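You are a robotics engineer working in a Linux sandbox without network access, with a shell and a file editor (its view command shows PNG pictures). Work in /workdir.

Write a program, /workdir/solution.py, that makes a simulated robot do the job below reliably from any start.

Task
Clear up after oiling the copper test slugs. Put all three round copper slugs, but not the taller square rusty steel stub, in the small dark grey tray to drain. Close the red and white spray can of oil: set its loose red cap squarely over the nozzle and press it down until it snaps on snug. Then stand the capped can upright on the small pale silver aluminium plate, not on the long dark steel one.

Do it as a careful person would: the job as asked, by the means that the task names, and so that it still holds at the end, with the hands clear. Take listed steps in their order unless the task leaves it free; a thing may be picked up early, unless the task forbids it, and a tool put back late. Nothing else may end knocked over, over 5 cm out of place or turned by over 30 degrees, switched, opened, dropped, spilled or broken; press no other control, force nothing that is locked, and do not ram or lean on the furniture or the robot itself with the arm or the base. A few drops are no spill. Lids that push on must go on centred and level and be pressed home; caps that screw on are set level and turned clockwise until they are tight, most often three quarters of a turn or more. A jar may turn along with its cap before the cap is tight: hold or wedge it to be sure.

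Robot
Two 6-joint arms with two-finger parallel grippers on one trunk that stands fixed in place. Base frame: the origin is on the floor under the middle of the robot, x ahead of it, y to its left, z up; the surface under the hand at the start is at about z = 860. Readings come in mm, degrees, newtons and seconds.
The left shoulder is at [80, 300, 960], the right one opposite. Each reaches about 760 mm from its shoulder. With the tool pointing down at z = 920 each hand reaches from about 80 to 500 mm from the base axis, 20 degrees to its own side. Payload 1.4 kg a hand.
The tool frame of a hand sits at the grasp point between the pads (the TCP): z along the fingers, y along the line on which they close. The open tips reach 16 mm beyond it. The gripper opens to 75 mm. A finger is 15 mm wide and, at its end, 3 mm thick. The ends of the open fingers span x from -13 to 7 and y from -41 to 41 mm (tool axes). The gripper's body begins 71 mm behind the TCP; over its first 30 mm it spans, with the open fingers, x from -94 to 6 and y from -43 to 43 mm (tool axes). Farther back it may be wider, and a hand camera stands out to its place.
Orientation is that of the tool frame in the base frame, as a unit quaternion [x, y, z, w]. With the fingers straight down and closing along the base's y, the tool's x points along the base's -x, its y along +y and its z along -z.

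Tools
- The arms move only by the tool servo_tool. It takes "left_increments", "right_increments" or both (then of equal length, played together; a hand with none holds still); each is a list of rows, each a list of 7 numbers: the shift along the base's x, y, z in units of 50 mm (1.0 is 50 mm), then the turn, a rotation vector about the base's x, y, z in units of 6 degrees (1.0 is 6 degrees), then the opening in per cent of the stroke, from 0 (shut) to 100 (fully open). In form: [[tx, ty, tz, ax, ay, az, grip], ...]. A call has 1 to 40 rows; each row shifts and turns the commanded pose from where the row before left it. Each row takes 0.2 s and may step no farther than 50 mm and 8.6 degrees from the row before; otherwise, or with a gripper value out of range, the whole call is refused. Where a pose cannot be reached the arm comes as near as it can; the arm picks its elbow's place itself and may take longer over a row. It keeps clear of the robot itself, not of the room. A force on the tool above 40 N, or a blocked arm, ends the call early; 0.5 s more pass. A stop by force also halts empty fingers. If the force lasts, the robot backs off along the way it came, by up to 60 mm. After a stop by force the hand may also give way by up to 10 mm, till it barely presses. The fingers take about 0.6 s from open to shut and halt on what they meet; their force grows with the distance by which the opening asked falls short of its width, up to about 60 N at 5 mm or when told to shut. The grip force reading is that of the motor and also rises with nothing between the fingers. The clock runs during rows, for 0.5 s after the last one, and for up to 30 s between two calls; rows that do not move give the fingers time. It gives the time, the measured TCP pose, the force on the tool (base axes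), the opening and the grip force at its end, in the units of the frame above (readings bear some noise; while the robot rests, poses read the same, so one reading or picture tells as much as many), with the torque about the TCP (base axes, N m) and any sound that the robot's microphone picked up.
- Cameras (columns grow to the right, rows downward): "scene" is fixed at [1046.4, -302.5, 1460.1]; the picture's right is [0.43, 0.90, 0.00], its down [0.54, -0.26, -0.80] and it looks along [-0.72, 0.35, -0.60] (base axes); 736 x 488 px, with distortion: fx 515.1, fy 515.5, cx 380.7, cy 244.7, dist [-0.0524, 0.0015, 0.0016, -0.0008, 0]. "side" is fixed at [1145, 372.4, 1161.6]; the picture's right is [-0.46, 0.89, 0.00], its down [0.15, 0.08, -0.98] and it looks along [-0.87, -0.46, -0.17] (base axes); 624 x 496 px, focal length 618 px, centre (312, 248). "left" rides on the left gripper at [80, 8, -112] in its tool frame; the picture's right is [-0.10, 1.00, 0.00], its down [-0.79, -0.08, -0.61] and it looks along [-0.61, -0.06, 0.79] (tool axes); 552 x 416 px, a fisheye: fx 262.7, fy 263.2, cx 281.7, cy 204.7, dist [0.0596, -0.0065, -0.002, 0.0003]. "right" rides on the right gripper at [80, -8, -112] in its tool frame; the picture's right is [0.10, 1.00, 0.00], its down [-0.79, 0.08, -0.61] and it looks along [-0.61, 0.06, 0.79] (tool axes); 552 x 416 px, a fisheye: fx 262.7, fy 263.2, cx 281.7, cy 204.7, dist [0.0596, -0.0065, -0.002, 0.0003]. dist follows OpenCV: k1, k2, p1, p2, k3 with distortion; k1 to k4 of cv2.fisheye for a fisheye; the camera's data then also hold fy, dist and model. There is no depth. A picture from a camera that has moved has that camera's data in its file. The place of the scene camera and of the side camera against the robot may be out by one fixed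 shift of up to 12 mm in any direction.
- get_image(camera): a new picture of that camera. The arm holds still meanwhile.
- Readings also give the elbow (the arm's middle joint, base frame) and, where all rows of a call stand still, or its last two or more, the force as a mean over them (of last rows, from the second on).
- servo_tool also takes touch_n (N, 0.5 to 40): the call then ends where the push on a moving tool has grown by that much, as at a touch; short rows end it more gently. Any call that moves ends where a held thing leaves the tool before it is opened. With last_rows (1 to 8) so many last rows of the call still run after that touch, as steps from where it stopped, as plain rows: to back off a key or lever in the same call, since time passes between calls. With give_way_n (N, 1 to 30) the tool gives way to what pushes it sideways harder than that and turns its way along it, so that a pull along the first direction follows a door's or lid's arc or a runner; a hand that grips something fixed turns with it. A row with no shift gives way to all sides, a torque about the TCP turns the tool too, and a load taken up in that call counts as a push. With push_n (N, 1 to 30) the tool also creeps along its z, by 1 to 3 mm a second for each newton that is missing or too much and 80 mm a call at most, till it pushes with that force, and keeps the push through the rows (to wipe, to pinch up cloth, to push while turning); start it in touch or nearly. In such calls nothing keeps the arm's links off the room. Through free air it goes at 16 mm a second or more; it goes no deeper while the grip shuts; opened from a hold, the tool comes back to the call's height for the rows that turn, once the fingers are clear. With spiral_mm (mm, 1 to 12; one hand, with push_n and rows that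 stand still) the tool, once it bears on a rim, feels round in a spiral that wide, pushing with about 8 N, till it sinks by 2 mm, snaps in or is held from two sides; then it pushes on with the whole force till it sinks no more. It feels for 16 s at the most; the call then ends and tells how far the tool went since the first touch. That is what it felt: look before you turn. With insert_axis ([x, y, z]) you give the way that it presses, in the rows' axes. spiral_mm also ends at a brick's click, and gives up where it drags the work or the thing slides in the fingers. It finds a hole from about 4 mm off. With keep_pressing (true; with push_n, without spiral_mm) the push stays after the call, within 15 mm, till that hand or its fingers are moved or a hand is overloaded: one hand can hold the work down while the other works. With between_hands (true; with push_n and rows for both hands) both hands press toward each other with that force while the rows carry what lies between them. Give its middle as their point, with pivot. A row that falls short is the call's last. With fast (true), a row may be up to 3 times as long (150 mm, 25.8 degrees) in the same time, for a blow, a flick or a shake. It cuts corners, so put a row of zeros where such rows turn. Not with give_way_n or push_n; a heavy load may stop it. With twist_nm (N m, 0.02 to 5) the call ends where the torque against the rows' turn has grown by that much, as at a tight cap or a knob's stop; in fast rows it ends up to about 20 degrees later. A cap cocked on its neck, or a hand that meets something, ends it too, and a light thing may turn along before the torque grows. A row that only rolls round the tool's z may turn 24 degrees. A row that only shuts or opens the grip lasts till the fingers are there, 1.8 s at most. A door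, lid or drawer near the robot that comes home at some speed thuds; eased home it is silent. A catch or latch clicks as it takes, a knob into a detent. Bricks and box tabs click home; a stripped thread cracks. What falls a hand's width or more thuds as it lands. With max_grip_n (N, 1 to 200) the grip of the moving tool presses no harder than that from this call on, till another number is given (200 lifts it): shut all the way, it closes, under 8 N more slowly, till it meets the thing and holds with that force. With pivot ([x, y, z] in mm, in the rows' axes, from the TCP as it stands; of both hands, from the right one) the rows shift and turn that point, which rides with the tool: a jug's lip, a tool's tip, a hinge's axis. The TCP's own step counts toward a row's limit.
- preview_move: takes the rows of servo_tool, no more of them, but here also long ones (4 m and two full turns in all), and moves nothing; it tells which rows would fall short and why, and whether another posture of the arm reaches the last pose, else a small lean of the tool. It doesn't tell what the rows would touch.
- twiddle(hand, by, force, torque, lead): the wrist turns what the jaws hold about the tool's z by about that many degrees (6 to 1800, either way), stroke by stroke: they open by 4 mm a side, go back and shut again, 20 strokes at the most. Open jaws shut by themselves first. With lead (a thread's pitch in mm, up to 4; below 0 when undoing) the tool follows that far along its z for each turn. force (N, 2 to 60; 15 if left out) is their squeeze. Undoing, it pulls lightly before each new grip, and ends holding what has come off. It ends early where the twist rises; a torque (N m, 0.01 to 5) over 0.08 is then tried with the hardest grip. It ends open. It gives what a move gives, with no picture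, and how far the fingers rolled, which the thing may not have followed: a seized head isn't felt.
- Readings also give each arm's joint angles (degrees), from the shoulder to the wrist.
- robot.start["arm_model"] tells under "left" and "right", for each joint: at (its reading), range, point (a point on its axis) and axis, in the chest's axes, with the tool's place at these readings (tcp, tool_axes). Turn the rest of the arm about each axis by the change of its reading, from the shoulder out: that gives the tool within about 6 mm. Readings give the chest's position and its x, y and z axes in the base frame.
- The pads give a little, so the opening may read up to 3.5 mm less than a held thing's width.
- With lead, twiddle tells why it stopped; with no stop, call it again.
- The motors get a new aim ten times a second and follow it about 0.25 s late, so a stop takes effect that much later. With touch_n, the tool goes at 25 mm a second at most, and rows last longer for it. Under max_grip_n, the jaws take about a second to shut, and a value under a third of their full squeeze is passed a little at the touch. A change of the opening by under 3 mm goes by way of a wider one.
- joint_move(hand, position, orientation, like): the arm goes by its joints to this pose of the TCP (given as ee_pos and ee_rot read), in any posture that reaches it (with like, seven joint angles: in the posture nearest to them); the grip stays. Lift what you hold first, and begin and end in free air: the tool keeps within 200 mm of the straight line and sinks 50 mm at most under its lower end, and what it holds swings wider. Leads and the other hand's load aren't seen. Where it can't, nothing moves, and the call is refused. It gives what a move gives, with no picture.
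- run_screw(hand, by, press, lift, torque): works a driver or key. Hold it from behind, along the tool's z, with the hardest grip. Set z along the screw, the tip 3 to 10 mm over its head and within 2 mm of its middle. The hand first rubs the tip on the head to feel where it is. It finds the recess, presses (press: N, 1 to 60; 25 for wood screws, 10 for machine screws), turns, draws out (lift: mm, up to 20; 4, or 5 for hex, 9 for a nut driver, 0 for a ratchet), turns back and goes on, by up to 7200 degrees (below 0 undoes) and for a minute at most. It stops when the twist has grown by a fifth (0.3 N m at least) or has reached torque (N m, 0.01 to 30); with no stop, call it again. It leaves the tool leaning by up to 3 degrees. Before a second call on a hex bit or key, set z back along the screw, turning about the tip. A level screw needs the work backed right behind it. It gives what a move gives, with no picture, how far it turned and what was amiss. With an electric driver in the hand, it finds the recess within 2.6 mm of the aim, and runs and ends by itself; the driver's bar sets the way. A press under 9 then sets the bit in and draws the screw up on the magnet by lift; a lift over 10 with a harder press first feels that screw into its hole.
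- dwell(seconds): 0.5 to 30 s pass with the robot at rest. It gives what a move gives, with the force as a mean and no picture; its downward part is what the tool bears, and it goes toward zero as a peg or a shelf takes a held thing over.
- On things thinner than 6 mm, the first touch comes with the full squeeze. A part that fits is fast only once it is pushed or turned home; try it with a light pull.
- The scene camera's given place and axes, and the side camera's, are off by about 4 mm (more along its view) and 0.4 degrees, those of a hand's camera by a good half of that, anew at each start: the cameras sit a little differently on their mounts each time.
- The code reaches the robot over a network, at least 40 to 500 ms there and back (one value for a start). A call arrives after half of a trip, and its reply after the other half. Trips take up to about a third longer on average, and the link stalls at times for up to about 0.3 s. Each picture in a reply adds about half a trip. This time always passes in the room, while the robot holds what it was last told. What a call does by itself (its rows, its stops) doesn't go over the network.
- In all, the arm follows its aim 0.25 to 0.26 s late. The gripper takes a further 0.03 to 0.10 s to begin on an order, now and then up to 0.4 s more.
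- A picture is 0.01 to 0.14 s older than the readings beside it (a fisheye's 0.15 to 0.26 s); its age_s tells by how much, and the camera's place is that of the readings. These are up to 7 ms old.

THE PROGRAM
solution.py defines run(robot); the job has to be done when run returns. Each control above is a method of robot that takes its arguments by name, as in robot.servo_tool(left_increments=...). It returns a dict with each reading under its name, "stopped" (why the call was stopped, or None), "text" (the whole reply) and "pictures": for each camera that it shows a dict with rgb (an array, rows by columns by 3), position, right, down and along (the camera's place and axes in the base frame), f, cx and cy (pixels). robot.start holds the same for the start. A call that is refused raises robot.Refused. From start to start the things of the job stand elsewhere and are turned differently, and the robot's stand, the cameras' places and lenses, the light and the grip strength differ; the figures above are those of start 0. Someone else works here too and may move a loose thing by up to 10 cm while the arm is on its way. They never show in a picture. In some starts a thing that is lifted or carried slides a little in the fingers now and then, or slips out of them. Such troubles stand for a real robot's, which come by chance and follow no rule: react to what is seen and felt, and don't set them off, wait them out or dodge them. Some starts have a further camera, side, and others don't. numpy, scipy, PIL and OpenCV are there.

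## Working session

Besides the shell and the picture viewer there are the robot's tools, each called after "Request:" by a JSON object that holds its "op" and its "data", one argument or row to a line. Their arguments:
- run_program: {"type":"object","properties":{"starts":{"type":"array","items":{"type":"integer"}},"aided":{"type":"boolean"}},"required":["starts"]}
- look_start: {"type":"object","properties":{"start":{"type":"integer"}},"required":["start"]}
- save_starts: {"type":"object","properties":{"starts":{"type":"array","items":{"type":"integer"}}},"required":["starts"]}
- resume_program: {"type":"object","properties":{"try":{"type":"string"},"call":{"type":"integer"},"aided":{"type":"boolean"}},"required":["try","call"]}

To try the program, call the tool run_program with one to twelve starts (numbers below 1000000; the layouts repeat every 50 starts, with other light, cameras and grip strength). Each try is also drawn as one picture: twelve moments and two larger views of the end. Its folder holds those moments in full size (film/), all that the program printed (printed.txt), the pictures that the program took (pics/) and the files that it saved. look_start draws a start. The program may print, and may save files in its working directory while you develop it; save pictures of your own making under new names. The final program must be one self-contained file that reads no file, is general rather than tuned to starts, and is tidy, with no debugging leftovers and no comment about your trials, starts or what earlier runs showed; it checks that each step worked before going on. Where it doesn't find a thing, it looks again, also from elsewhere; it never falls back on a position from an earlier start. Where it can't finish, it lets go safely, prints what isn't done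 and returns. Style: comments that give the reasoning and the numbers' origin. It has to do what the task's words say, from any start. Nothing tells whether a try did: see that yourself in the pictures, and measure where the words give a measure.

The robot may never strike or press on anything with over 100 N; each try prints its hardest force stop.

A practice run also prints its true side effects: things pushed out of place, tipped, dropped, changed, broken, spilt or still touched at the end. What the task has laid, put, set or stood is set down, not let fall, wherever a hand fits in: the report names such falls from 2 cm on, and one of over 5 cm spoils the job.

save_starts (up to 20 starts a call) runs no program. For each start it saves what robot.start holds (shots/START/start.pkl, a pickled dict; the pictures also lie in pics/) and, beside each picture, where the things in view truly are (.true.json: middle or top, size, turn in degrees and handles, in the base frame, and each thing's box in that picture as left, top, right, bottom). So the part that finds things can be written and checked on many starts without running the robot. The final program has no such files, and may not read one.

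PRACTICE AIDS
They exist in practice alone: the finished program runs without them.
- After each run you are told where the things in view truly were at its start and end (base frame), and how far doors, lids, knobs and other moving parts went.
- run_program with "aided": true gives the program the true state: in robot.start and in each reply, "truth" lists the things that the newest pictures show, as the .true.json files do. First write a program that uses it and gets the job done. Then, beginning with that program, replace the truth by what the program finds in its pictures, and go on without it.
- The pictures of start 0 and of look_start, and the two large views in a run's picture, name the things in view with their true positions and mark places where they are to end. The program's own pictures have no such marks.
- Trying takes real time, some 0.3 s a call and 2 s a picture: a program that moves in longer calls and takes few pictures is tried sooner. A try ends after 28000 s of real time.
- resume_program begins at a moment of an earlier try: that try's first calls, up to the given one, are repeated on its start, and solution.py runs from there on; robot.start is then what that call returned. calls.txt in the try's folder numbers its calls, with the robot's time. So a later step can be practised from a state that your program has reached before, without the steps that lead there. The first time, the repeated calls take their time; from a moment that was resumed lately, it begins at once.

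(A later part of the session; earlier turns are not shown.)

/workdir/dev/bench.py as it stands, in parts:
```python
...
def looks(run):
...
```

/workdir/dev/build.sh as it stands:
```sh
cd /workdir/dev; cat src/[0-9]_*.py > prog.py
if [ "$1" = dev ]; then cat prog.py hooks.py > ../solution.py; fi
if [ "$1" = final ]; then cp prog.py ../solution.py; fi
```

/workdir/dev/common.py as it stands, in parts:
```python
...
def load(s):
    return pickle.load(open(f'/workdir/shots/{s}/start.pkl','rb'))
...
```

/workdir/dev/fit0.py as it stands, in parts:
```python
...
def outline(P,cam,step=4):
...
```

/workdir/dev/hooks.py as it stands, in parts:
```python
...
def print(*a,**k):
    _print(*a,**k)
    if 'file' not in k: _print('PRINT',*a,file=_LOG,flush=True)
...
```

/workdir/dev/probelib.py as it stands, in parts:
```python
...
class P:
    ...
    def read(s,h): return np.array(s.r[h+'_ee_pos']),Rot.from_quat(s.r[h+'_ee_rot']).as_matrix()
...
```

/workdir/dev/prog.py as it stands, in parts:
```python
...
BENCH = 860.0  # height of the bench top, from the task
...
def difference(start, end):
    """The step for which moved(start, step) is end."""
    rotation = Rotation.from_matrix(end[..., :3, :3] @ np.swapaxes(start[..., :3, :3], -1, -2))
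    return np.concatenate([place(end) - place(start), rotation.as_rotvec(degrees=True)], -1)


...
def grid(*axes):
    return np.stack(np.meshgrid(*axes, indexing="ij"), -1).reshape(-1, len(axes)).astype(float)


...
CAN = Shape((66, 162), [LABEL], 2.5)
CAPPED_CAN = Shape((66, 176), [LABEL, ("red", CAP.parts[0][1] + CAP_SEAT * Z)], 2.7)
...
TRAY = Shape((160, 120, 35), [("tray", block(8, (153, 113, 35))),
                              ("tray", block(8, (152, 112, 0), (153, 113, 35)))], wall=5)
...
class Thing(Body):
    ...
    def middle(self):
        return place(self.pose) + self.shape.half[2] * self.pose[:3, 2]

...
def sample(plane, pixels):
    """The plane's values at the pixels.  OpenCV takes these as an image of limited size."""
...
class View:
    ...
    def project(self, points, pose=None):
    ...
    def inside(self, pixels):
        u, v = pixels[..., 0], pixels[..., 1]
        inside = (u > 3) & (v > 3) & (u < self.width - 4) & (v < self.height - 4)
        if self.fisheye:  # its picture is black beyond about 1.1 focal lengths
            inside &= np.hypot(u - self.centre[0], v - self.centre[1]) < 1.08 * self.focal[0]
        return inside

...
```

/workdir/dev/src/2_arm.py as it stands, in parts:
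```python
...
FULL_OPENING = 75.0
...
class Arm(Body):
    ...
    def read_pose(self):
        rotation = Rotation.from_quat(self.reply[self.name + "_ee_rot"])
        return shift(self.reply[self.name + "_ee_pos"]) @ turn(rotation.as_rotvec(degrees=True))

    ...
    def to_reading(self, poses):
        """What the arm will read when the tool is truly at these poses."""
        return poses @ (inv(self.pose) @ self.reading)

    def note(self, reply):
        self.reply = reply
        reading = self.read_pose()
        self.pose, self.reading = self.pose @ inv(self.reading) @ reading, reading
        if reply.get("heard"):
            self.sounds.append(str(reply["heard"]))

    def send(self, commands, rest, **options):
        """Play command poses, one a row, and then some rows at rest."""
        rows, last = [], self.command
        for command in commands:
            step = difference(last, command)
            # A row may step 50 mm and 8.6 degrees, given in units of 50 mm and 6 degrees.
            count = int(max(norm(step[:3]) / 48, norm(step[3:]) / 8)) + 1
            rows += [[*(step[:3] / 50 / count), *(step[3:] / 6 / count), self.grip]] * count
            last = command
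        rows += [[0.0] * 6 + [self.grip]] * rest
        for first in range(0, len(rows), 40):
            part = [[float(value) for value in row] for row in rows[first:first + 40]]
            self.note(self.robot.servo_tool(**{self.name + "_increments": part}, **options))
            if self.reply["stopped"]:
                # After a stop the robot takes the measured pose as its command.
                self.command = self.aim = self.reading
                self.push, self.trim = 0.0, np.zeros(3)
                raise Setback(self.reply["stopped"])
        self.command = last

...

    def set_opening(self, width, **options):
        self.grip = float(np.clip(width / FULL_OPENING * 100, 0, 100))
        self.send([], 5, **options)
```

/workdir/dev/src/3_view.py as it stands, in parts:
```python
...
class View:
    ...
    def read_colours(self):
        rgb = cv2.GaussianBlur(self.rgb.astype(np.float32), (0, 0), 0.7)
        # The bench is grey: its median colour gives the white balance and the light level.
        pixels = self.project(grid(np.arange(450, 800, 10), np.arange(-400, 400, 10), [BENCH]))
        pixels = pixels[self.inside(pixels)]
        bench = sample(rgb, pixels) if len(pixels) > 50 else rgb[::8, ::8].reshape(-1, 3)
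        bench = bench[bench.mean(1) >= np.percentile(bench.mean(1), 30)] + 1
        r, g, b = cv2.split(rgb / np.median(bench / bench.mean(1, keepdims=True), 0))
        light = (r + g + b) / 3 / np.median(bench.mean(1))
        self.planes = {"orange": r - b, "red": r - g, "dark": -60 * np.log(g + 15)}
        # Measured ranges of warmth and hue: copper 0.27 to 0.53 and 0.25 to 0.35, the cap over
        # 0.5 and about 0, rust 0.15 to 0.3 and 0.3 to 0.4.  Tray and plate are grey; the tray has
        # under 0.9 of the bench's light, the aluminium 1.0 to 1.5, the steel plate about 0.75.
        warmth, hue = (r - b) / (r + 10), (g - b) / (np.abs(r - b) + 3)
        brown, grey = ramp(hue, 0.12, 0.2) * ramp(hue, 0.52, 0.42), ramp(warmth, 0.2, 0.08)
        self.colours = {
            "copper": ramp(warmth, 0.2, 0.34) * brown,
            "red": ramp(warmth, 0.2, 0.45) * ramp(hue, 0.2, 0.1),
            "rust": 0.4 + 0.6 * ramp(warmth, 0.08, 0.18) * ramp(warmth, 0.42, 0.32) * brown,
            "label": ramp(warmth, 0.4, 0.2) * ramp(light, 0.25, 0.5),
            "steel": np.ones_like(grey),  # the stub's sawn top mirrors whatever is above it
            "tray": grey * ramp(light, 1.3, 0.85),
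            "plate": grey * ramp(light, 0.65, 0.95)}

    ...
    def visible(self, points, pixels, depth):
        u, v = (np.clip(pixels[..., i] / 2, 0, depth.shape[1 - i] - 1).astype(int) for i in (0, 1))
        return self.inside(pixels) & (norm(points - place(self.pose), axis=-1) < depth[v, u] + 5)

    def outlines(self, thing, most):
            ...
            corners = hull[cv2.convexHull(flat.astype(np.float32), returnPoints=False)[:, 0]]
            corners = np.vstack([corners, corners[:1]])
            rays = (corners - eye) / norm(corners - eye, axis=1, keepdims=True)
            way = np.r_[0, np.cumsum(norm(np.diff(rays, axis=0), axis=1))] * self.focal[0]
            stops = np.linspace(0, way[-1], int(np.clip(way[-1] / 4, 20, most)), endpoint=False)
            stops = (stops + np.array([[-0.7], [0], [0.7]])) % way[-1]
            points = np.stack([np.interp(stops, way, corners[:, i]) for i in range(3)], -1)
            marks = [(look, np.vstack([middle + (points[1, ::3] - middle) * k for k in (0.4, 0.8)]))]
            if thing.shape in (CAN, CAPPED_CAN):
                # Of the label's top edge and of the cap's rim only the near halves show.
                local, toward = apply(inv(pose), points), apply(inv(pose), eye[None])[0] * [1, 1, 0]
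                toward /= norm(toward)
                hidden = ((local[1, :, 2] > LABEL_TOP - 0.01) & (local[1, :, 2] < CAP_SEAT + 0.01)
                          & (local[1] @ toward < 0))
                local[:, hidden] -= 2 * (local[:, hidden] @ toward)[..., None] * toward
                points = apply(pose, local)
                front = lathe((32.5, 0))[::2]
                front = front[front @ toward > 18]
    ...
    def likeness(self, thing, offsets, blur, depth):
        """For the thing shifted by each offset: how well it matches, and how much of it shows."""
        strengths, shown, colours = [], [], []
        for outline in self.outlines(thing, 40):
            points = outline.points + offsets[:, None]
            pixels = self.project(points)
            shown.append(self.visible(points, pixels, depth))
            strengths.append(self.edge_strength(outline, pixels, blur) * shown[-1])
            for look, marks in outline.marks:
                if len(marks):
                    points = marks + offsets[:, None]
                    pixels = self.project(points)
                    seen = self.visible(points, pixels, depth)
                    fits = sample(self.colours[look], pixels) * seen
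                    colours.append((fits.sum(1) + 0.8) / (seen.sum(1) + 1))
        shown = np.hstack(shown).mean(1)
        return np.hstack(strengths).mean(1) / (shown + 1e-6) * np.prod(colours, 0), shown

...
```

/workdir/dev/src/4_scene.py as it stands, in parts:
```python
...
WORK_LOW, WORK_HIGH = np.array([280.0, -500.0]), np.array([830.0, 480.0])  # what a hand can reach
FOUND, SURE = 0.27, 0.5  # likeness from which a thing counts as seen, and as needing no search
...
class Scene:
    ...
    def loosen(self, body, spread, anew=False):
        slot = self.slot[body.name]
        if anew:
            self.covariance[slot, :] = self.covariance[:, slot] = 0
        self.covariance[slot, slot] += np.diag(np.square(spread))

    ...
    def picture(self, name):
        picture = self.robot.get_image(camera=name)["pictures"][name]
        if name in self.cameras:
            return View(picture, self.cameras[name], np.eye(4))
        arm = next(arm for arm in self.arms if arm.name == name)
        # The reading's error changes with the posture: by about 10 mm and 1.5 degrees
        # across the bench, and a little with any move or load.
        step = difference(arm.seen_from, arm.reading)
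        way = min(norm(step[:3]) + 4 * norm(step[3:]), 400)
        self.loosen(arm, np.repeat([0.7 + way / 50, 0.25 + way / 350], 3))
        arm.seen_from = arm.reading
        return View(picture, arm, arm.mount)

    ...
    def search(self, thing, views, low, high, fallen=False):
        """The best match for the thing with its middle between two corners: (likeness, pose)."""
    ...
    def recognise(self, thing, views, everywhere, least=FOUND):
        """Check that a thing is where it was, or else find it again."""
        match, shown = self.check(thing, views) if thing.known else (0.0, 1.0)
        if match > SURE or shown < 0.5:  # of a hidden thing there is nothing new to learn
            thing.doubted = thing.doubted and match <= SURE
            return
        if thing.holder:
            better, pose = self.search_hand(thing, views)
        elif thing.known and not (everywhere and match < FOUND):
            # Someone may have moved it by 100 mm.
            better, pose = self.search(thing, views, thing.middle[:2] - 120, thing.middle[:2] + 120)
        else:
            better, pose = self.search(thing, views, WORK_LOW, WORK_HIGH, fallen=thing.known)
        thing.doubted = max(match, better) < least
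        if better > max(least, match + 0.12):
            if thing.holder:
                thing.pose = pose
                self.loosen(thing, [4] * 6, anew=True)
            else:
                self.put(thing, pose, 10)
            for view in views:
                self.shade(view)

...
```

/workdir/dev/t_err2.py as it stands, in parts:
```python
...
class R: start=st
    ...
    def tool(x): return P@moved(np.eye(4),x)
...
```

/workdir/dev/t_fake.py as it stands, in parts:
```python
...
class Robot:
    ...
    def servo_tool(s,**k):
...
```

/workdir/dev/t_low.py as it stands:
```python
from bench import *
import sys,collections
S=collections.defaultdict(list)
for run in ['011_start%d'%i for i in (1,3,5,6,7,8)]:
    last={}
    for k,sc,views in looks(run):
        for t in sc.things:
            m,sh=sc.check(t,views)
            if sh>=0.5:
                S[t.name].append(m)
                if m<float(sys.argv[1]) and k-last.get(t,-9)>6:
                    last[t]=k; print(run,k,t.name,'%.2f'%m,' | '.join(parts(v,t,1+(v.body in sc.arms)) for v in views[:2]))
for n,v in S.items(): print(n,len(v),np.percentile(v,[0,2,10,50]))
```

View /workdir/view/a.png

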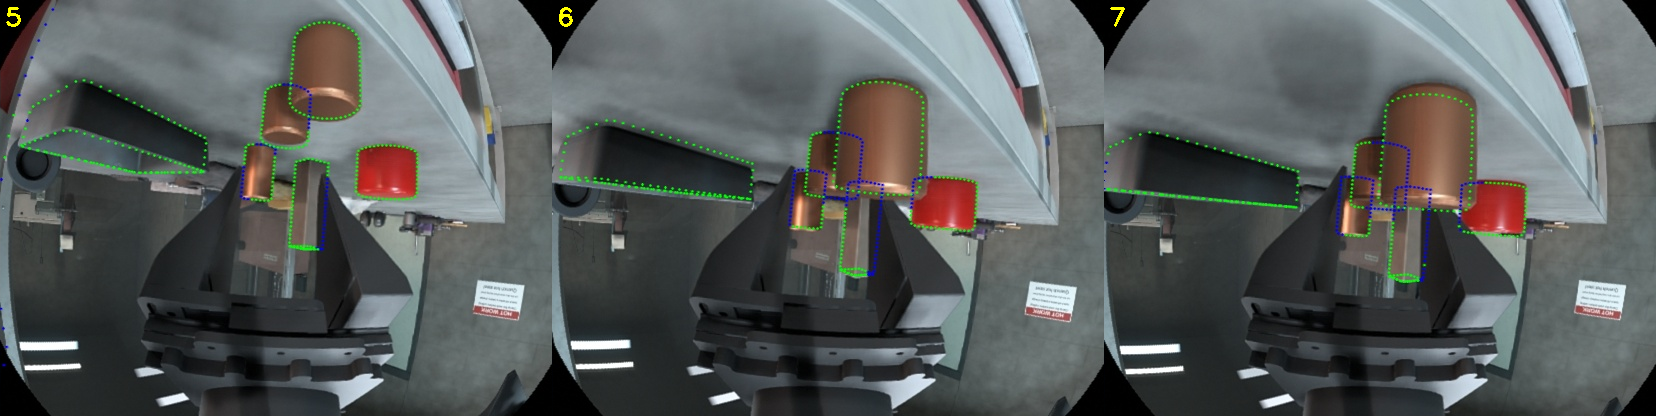

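```bash
cd /workdir/dev; export OMP_NUM_THREADS=1 OPENBLAS_NUM_THREADS=1; cat > t_wb.py <<'E'
from bench import *
import collections
def wb(v,mode):
    rgb=v.rgb.astype(np.float32)
    px=v.project(grid(np.arange(450,800,10),np.arange(-400,400,10),[BENCH])); px=px[v.inside(px)]
    if len(px)<50: return None
    if mode: px=np.unique(px//4,axis=0)*4+2
    b=sample(rgb,px)+1
    if mode: b=b[np.ptp(b,axis=1)<0.3*b.max(1)]
    b=b[b.mean(1)>=np.percentile(b.mean(1),30)]
    c=np.median(b/b.mean(1,keepdims=True),0); return [c[0]/c[2],np.median(b.mean(1))]
for run in ['011_start%d'%i for i in (1,3,6,7)]:
    S=collections.defaultdict(list)
    for k,sc,views in looks(run):
        for v in views:
            a,b=wb(v,0),wb(v,1)
            if a: S[v.body.name].append(a+b)
    for n,v in S.items():
        v=np.array(v); print(run,n,len(v),'r/b old',np.percentile(v[:,0],[0,50,100]),'new',np.percentile(v[:,2],[0,50,100]),'light old',np.percentile(v[:,1],[0,50,100]).round(),'new',np.percentile(v[:,3],[0,50,100]).round(),'first',v[0,2:].round(2))
E
python t_wb.py | grep -v side
```

```text
011_start1 scene 51 r/b old [1.05 1.06 1.06] new [1.06 1.06 1.06] light old [124. 131. 135.] new [124. 132. 136.] first [  1.06 132.33]
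011_start1 left 16 r/b old [1.03 1.04 1.06] new [1.03 1.03 1.05] light old [111. 139. 156.] new [106. 146. 163.] first [  1.04 151.  ]
011_start1 right 39 r/b old [1.   1.02 1.08] new [1.   1.01 1.08] light old [ 85. 126. 150.] new [ 98. 132. 153.] first [  1.03 149.83]
011_start3 scene 49 r/b old [0.91 0.92 0.93] new [0.91 0.92 0.93] light old [154. 165. 169.] new [155. 165. 170.] first [  0.92 164.67]
011_start3 left 20 r/b old [0.98 0.98 1.  ] new [0.97 0.97 1.  ] light old [ 71. 148. 180.] new [123. 156. 181.] first [  0.98 150.67]
011_start3 right 35 r/b old [0.9  0.93 1.68] new [0.9  0.91 0.94] light old [ 88. 120. 175.] new [100. 129. 184.] first [  0.93 159.  ]
011_start6 scene 41 r/b old [1.11 1.11 1.11] new [1.11 1.11 1.11] light old [112. 117. 125.] new [114. 118. 126.] first [  1.11 118.67]
011_start6 left 35 r/b old [1.05 1.06 1.09] new [1.03 1.05 1.08] light old [ 77. 111. 141.] new [ 98. 120. 141.] first [  1.04 131.67]
011_start6 right 10 r/b old [1.06 1.08 1.1 ] new [1.06 1.08 1.09] light old [122. 132. 160.] new [136. 146. 163.] first [  1.09 144.  ]
011_start7 scene 38 r/b old [1. 1. 1.] new [0.99 0.99 1.  ] light old [158. 160. 162.] new [159. 162. 163.] first [  0.99 162.67]
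011_start7 left 38 r/b old [1.02 1.05 1.07] new [1.02 1.04 1.06] light old [ 85. 126. 154.] new [ 96. 127. 161.] first [  1.03 136.67]
011_start7 right 4 r/b old [1.05 1.05 1.06] new [1.05 1.05 1.06] light old [139. 149. 159.] new [144. 153. 163.] first [  1.06 143.67]
```

```bash
cd /workdir/dev; export OMP_NUM_THREADS=1 OPENBLAS_NUM_THREADS=1; cp -r src src_v1; python - <<'E'
import re
def sub(f,a,b):
    s=open('src/'+f).read(); assert s.count(a)==1,(f,a,s.count(a)); open('src/'+f,'w').write(s.replace(a,b))
# ---- arm
sub('2_arm.py','''        self.reply = reply
        reading = self.read_pose()
        self.pose, self.reading = self.pose @ inv(self.reading) @ reading, reading
''','''        """Follow the readings.  Their error arises mostly in the wrist, so it rides with the tool."""
        self.reply = reply
        reading = self.read_pose()
        self.pose, self.reading = reading @ inv(self.reading) @ self.pose, reading
''')
sub('2_arm.py','''    def note(self, reply):''','''    def doubt(self, poses):
        """By how many mm the error at these true poses may differ from that at the last picture.

        It changes with the posture: across the bench by 10 mm as a rule, and by 20 mm at most.
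        """
        steps = difference(self.seen_from, self.to_reading(poses))
        return np.minimum(norm(steps[..., :3], axis=-1) + 4 * norm(steps[..., 3:], axis=-1), 400) / 20

    def note(self, reply):''')
sub('2_arm.py','''            self.note(self.robot.servo_tool(**{self.name + "_increments": part}, **options))
            if self.reply["stopped"]:''','''            self.note(self.robot.servo_tool(**{self.name + "_increments": part}))
            if self.reply["stopped"]:''')
sub('2_arm.py','def send(self, commands, rest, **options):','def send(self, commands, rest):')
sub('2_arm.py','''    def set_opening(self, width, **options):
        self.grip = float(np.clip(width / FULL_OPENING * 100, 0, 100))
        self.send([], 5, **options)''','''    def set_opening(self, width):
        self.grip = float(np.clip(width / FULL_OPENING * 100, 0, 100))
        self.send([], 5)

    def grips(self, thing):
        """Whether the jaws stand at the thing's width; the pads give by up to 3.5 mm."""
        return abs(self.opening - 2 * thing.shape.radius) < 5''')
# ---- view
sub('3_view.py','''        pixels = pixels[self.inside(pixels)]
        bench = sample(rgb, pixels) if len(pixels) > 50 else rgb[::8, ::8].reshape(-1, 3)
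        bench = bench[bench.mean(1) >= np.percentile(bench.mean(1), 30)] + 1
''','''        pixels = np.unique(pixels[self.inside(pixels)] // 4, axis=0) * 4 + 2
        bench = 1 + (sample(rgb, pixels) if len(pixels) > 50 else rgb[::8, ::8].reshape(-1, 3))
        colourful = np.ptp(bench, axis=1) / bench.max(1)  # leave out what stands on it
        bench = bench[colourful <= max(0.3, np.percentile(colourful, 10))]
        bench = bench[bench.mean(1) >= np.percentile(bench.mean(1), 30)]
''')
sub('3_view.py','''            if thing.shape in (CAN, CAPPED_CAN):
''','''            if thing.shape is TRAY and not outlines:
                marks = []  # through its opening the slugs may show
            if thing.shape in (CAN, CAPPED_CAN):
''')
sub('3_view.py','''            for look, marks in outline.marks:
                if len(marks):
                    points = marks + offsets[:, None]
                    pixels = self.project(points)
                    seen = self.visible(points, pixels, depth)
                    fits = sample(self.colours[look], pixels) * seen
                    colours.append((fits.sum(1) + 0.8) / (seen.sum(1) + 1))
''','''            for look, marks in outline.marks:
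                points = marks + offsets[:, None]
                pixels = self.project(points)
                seen = self.visible(points, pixels, depth)
                fits = sample(self.colours[look], pixels) * seen
                colours.append((fits.sum(1) + 0.8) / (seen.sum(1) + 1))  # 0.8 where none shows
''')
# ---- scene
sub('4_scene.py','''        # The reading's error changes with the posture: by about 10 mm and 1.5 degrees
        # across the bench, and a little with any move or load.
        step = difference(arm.seen_from, arm.reading)
        way = min(norm(step[:3]) + 4 * norm(step[3:]), 400)
        self.loosen(arm, np.repeat([0.7 + way / 50, 0.25 + way / 350], 3))
''','''        # The reading's error changes with the posture, and a little with any move or load.
        doubt = arm.doubt(arm.pose)
        self.loosen(arm, np.repeat([0.7 + doubt / 2.5, 0.25 + doubt / 17], 3))
''')
sub('4_scene.py','''        elif thing.known and not (everywhere and match < FOUND):
            # Someone may have moved it by 100 mm.
            better, pose = self.search(thing, views, thing.middle[:2] - 120, thing.middle[:2] + 120)
        else:
            better, pose = self.search(thing, views, WORK_LOW, WORK_HIGH, fallen=thing.known)
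        thing.doubted = max(match, better) < least
''','''        elif thing.known and not (everywhere and (thing.doubted or match < FOUND)):
            # Someone may have moved it by 100 mm.
            better, pose = self.search(thing, views, thing.middle[:2] - 120, thing.middle[:2] + 120)
        else:
            better, pose = self.search(thing, views, WORK_LOW, WORK_HIGH, fallen=thing.known)
        # For a held thing the jaws vouch; it lies in their shadow and often matches poorly.
        thing.doubted = max(match, better) < least and not thing.holder
''')
E
sh build.sh; python t_low.py 0.40 | cut -c1-220; cat t_plan.py t_fake.py
```

```text
011_start1 7 tray 0.39 tray e0.55(1.0) tray e0.46(1.0) tray c0.97 | tray e0.05(0.7) tray e0.51(0.7) tray c0.99
011_start1 48 can 0.34 label e0.84(0.7) red c0.79 label c0.95 red e0.75(0.8) red c0.86 | label e0.75(0.8) red c0.90 label c0.76 red e0.26(0.8) red c0.60
011_start6 3 tray 0.38 tray e0.57(1.0) tray e0.45(1.0) tray c0.99 | tray e0.07(0.4) tray e0.32(0.4) tray c0.74
011_start6 38 can 0.40 label e0.73(0.8) red c0.68 label c0.99 red e0.79(1.0) red c0.97 | label e0.86(0.8) red c0.93 label c0.82 red e0.23(0.8) red c0.71
011_start8 41 can 0.38 label e0.78(0.8) red c0.96 label c0.95 red e0.76(0.8) red c0.92 | label e0.78(0.8) red c0.80 label c0.69 red e0.17(0.8) red c0.51
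011_start8 44 plate 0.38 plate e0.66(0.8) plate c0.77 | plate e0.45(0.7) plate c0.63
can 225 [0.17 0.39 0.53 0.67]
cap 188 [0.5  0.63 0.7  0.78]
tall slug 234 [0.46 0.56 0.63 0.74]
first small slug 238 [0.45 0.56 0.66 0.76]
second small slug 236 [0.42 0.53 0.65 0.76]
tray 240 [0.37 0.39 0.46 0.59]
stub 240 [0.41 0.43 0.47 0.57]
plate 240 [0.38 0.48 0.58 0.68]
import sys,time
from common import *
import prog; from prog import *
from t_detect import NAMES,Fake
def setup(s):
    job=Job(Fake(load(s))); sc=job.scene; T=truth(s)
    for t in sc.things:
        n=NAMES.get(t.name) or ('medium copper slug' if 'first' in t.name else 'short copper slug')
        sc.put(t,shift([*T[n]['centre'][:2],860])@about(Z,T[n].get('yaw') or 0),1)
    for a in sc.arms: a.pose=a.reading=a.rest
    job.planner.mark_ground(); return job
def sim(s,job=None):
    job=job or setup(s); sc=job.scene; pl=job.planner; out=[]; t0=time.time(); worst=99; hi=0
    def trav(a,g):
        nonlocal worst
        c,w,gp=pl.route(a,a.pose,g,a.held,a.held and a.held.local); m=gp.min(); worst=min(worst,m); h=max(p[2,3] for p in w)-min(g[2,3],a.pose[2,3]); a.pose=a.reading=g; return m,h
    for k in range(12):
        st=job.steps_left()
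        if not st: break
        _,things,fg=st[0]
        mv=pl.next_move(things,fg)
        if mv.score<-500: out.append('IMPOSSIBLE '+things[0].name); worst=-99; break
        a,t=mv.arm,mv.thing
        for o in sc.arms:
            if o is not a and o.pose is not o.rest: trav(o,o.rest)
        a.reply=dict(a.reply); a.reply[a.name+'_opening']=jaw_opening(t,7)
        r1=trav(a,approach(mv.grasp,t)); g1=pl.gaps(a,mv.grasp[None],a.opening,t)[0]
        a.pose=mv.grasp; sc.attach(t,a); a.pose=a.reading=shift(25*Z)@a.pose; a.reply[a.name+'_opening']=2*t.shape.radius
        G=mv.relay or fg(t); pose=pl.placing(a,G)
        if pose is None: out.append('NOPLACE'); worst=-99; break
        pose=pose[1]; r2=trav(a,offset(pose,G.hover)); a.reply[a.name+'_opening']=jaw_opening(t,RELEASE_SPARE); a.pose=a.reading=pose; g2=pl.gaps(a,pose[None],a.opening,t,G.support)[0]
        if t is sc.cap and not mv.relay: sc.things.remove(t); sc.can.shape=CAPPED_CAN; a.held=None
        else: sc.detach(a)
        a.pose=a.reading=approach(pose,t); worst=min(worst,g1,g2)
        out.append('%s%s:%s%d s%.0f g%.0f/%.0f r%.0f/%.0f^%.0f'%(t.name[:3],'~' if mv.relay else '',a.name[0],180-tilt_of(mv.grasp)+.5,mv.score,g1,g2,r1[0],r2[0],r2[1]))
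    for o in sc.arms:
        if o.pose is not o.rest: trav(o,o.rest)
    return s,worst,out,time.time()-t0
if __name__=='__main__':
    from multiprocessing import Pool
    R=Pool(2).map(sim,eval(sys.argv[1]),1)
    for s,w,out,t in R:
        if w<float(sys.argv[2]): print(s,'%.0f'%w,' | '.join(out),'%.0fs'%t)
    print(np.sort([r[1] for r in R]).round(),np.mean([len(r[2]) for r in R]),np.mean([r[3] for r in R]))
"""Kinematic stand-in: exercises the job logic, with perception replaced by the truth."""
import sys,time,io,contextlib
from common import *
import prog; from prog import *
from t_detect import NAMES
class Robot:
    class Refused(Exception): pass
    def __init__(s,n):
        s.start=load(n); s.r={k:v for k,v in s.start.items() if k!='pictures'}; T=truth(n); s.calls=0; s.rows=0; s.capped=False
        s.P={h:shift(s.r[h+'_ee_pos'])@turn(Rotation.from_quat(s.r[h+'_ee_rot']).as_rotvec(degrees=True)) for h in('left','right')}
        s.T={k:shift([*T[v]['centre'][:2],860])@about(Z,T[v].get('yaw') or 0) for k,v in {**NAMES,'first small slug':'medium copper slug','second small slug':'short copper slug'}.items()}
        s.held={}; s.cmd=dict(s.P)
    def servo_tool(s,**k):
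        s.calls+=1; s.r=dict(s.r,stopped=None,heard=None)
        for h in s.P:
            rows=k.get(h+'_increments')
            if not rows: continue
            assert len(rows)<=40
            for r in rows:
                r=np.array(r); assert norm(r[:3])<=1 and norm(r[3:6])*6<=8.6 and 0<=r[6]<=100; s.rows+=1
                s.cmd[h]=moved(s.cmd[h],np.r_[r[:3]*50,r[3:6]*6])
            a=next(a for a in s.job.arms if a.name==h); s.P[h]=s.last_aim
            if h in s.held: s.T[s.held[h][0]]=s.P[h]@s.held[h][1]
            w=r[6]*.75
            if h in s.held and w>s.held[h][2]: del s.held[h]
            if w==0 and h not in s.held:
                for t in s.job.scene.things:
                    if t.shape.radius and t.at(s.T[t.name]).distance(place(s.P[h]))<0: s.held[h]=(t.name,inv(s.P[h])@s.T[t.name],2*t.shape.radius)
            if h in s.held:
                w=s.held[h][2]
                if s.held[h][0]=='cap' and s.last_push<-11: s.r['heard']='snap'
            s.r.update({h+'_ee_pos':place(s.P[h]),h+'_ee_rot':Rotation.from_matrix(s.P[h][:3,:3]).as_quat(),h+'_opening':w})
        return s.r
def go(n):
    rb=Robot(n); job=rb.job=Job(rb); sc=job.scene; t0=time.time(); looks=[0]
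    g=Arm.go
    def go_(a,poses,speed=150.,push=None,rest=1):
        rb.last_aim=a.to_reading(np.reshape(poses,(-1,4,4)))[-1]; rb.last_push=a.push if push is None else push; g(a,poses,speed,push,rest)
    def look(*a):
        looks[0]+=1
        for t in sc.things: t.pose=rb.T[t.name]; t.doubted=False
    Arm.go=go_; sc.look=sc.survey=look
    o=Arm.set_opening
    def so(a,w,**k): rb.last_aim=a.reading; o(a,w,**k)
    Arm.set_opening=so
    out=io.StringIO()
    try:
        with contextlib.redirect_stdout(out): job.begin(); job.work()
    finally: Arm.go=g; Arm.set_opening=o
    return n,[x[0] for x in job.steps_left()],rb.calls,'%.0fs robot'%(rb.rows*.2+rb.calls*.5),looks[0],'%.0fs'%(time.time()-t0),out.getvalue()[:300]
if __name__=='__main__':
    from multiprocessing import Pool
    for r in Pool(2).imap(go,eval(sys.argv[1])): print(r)
```

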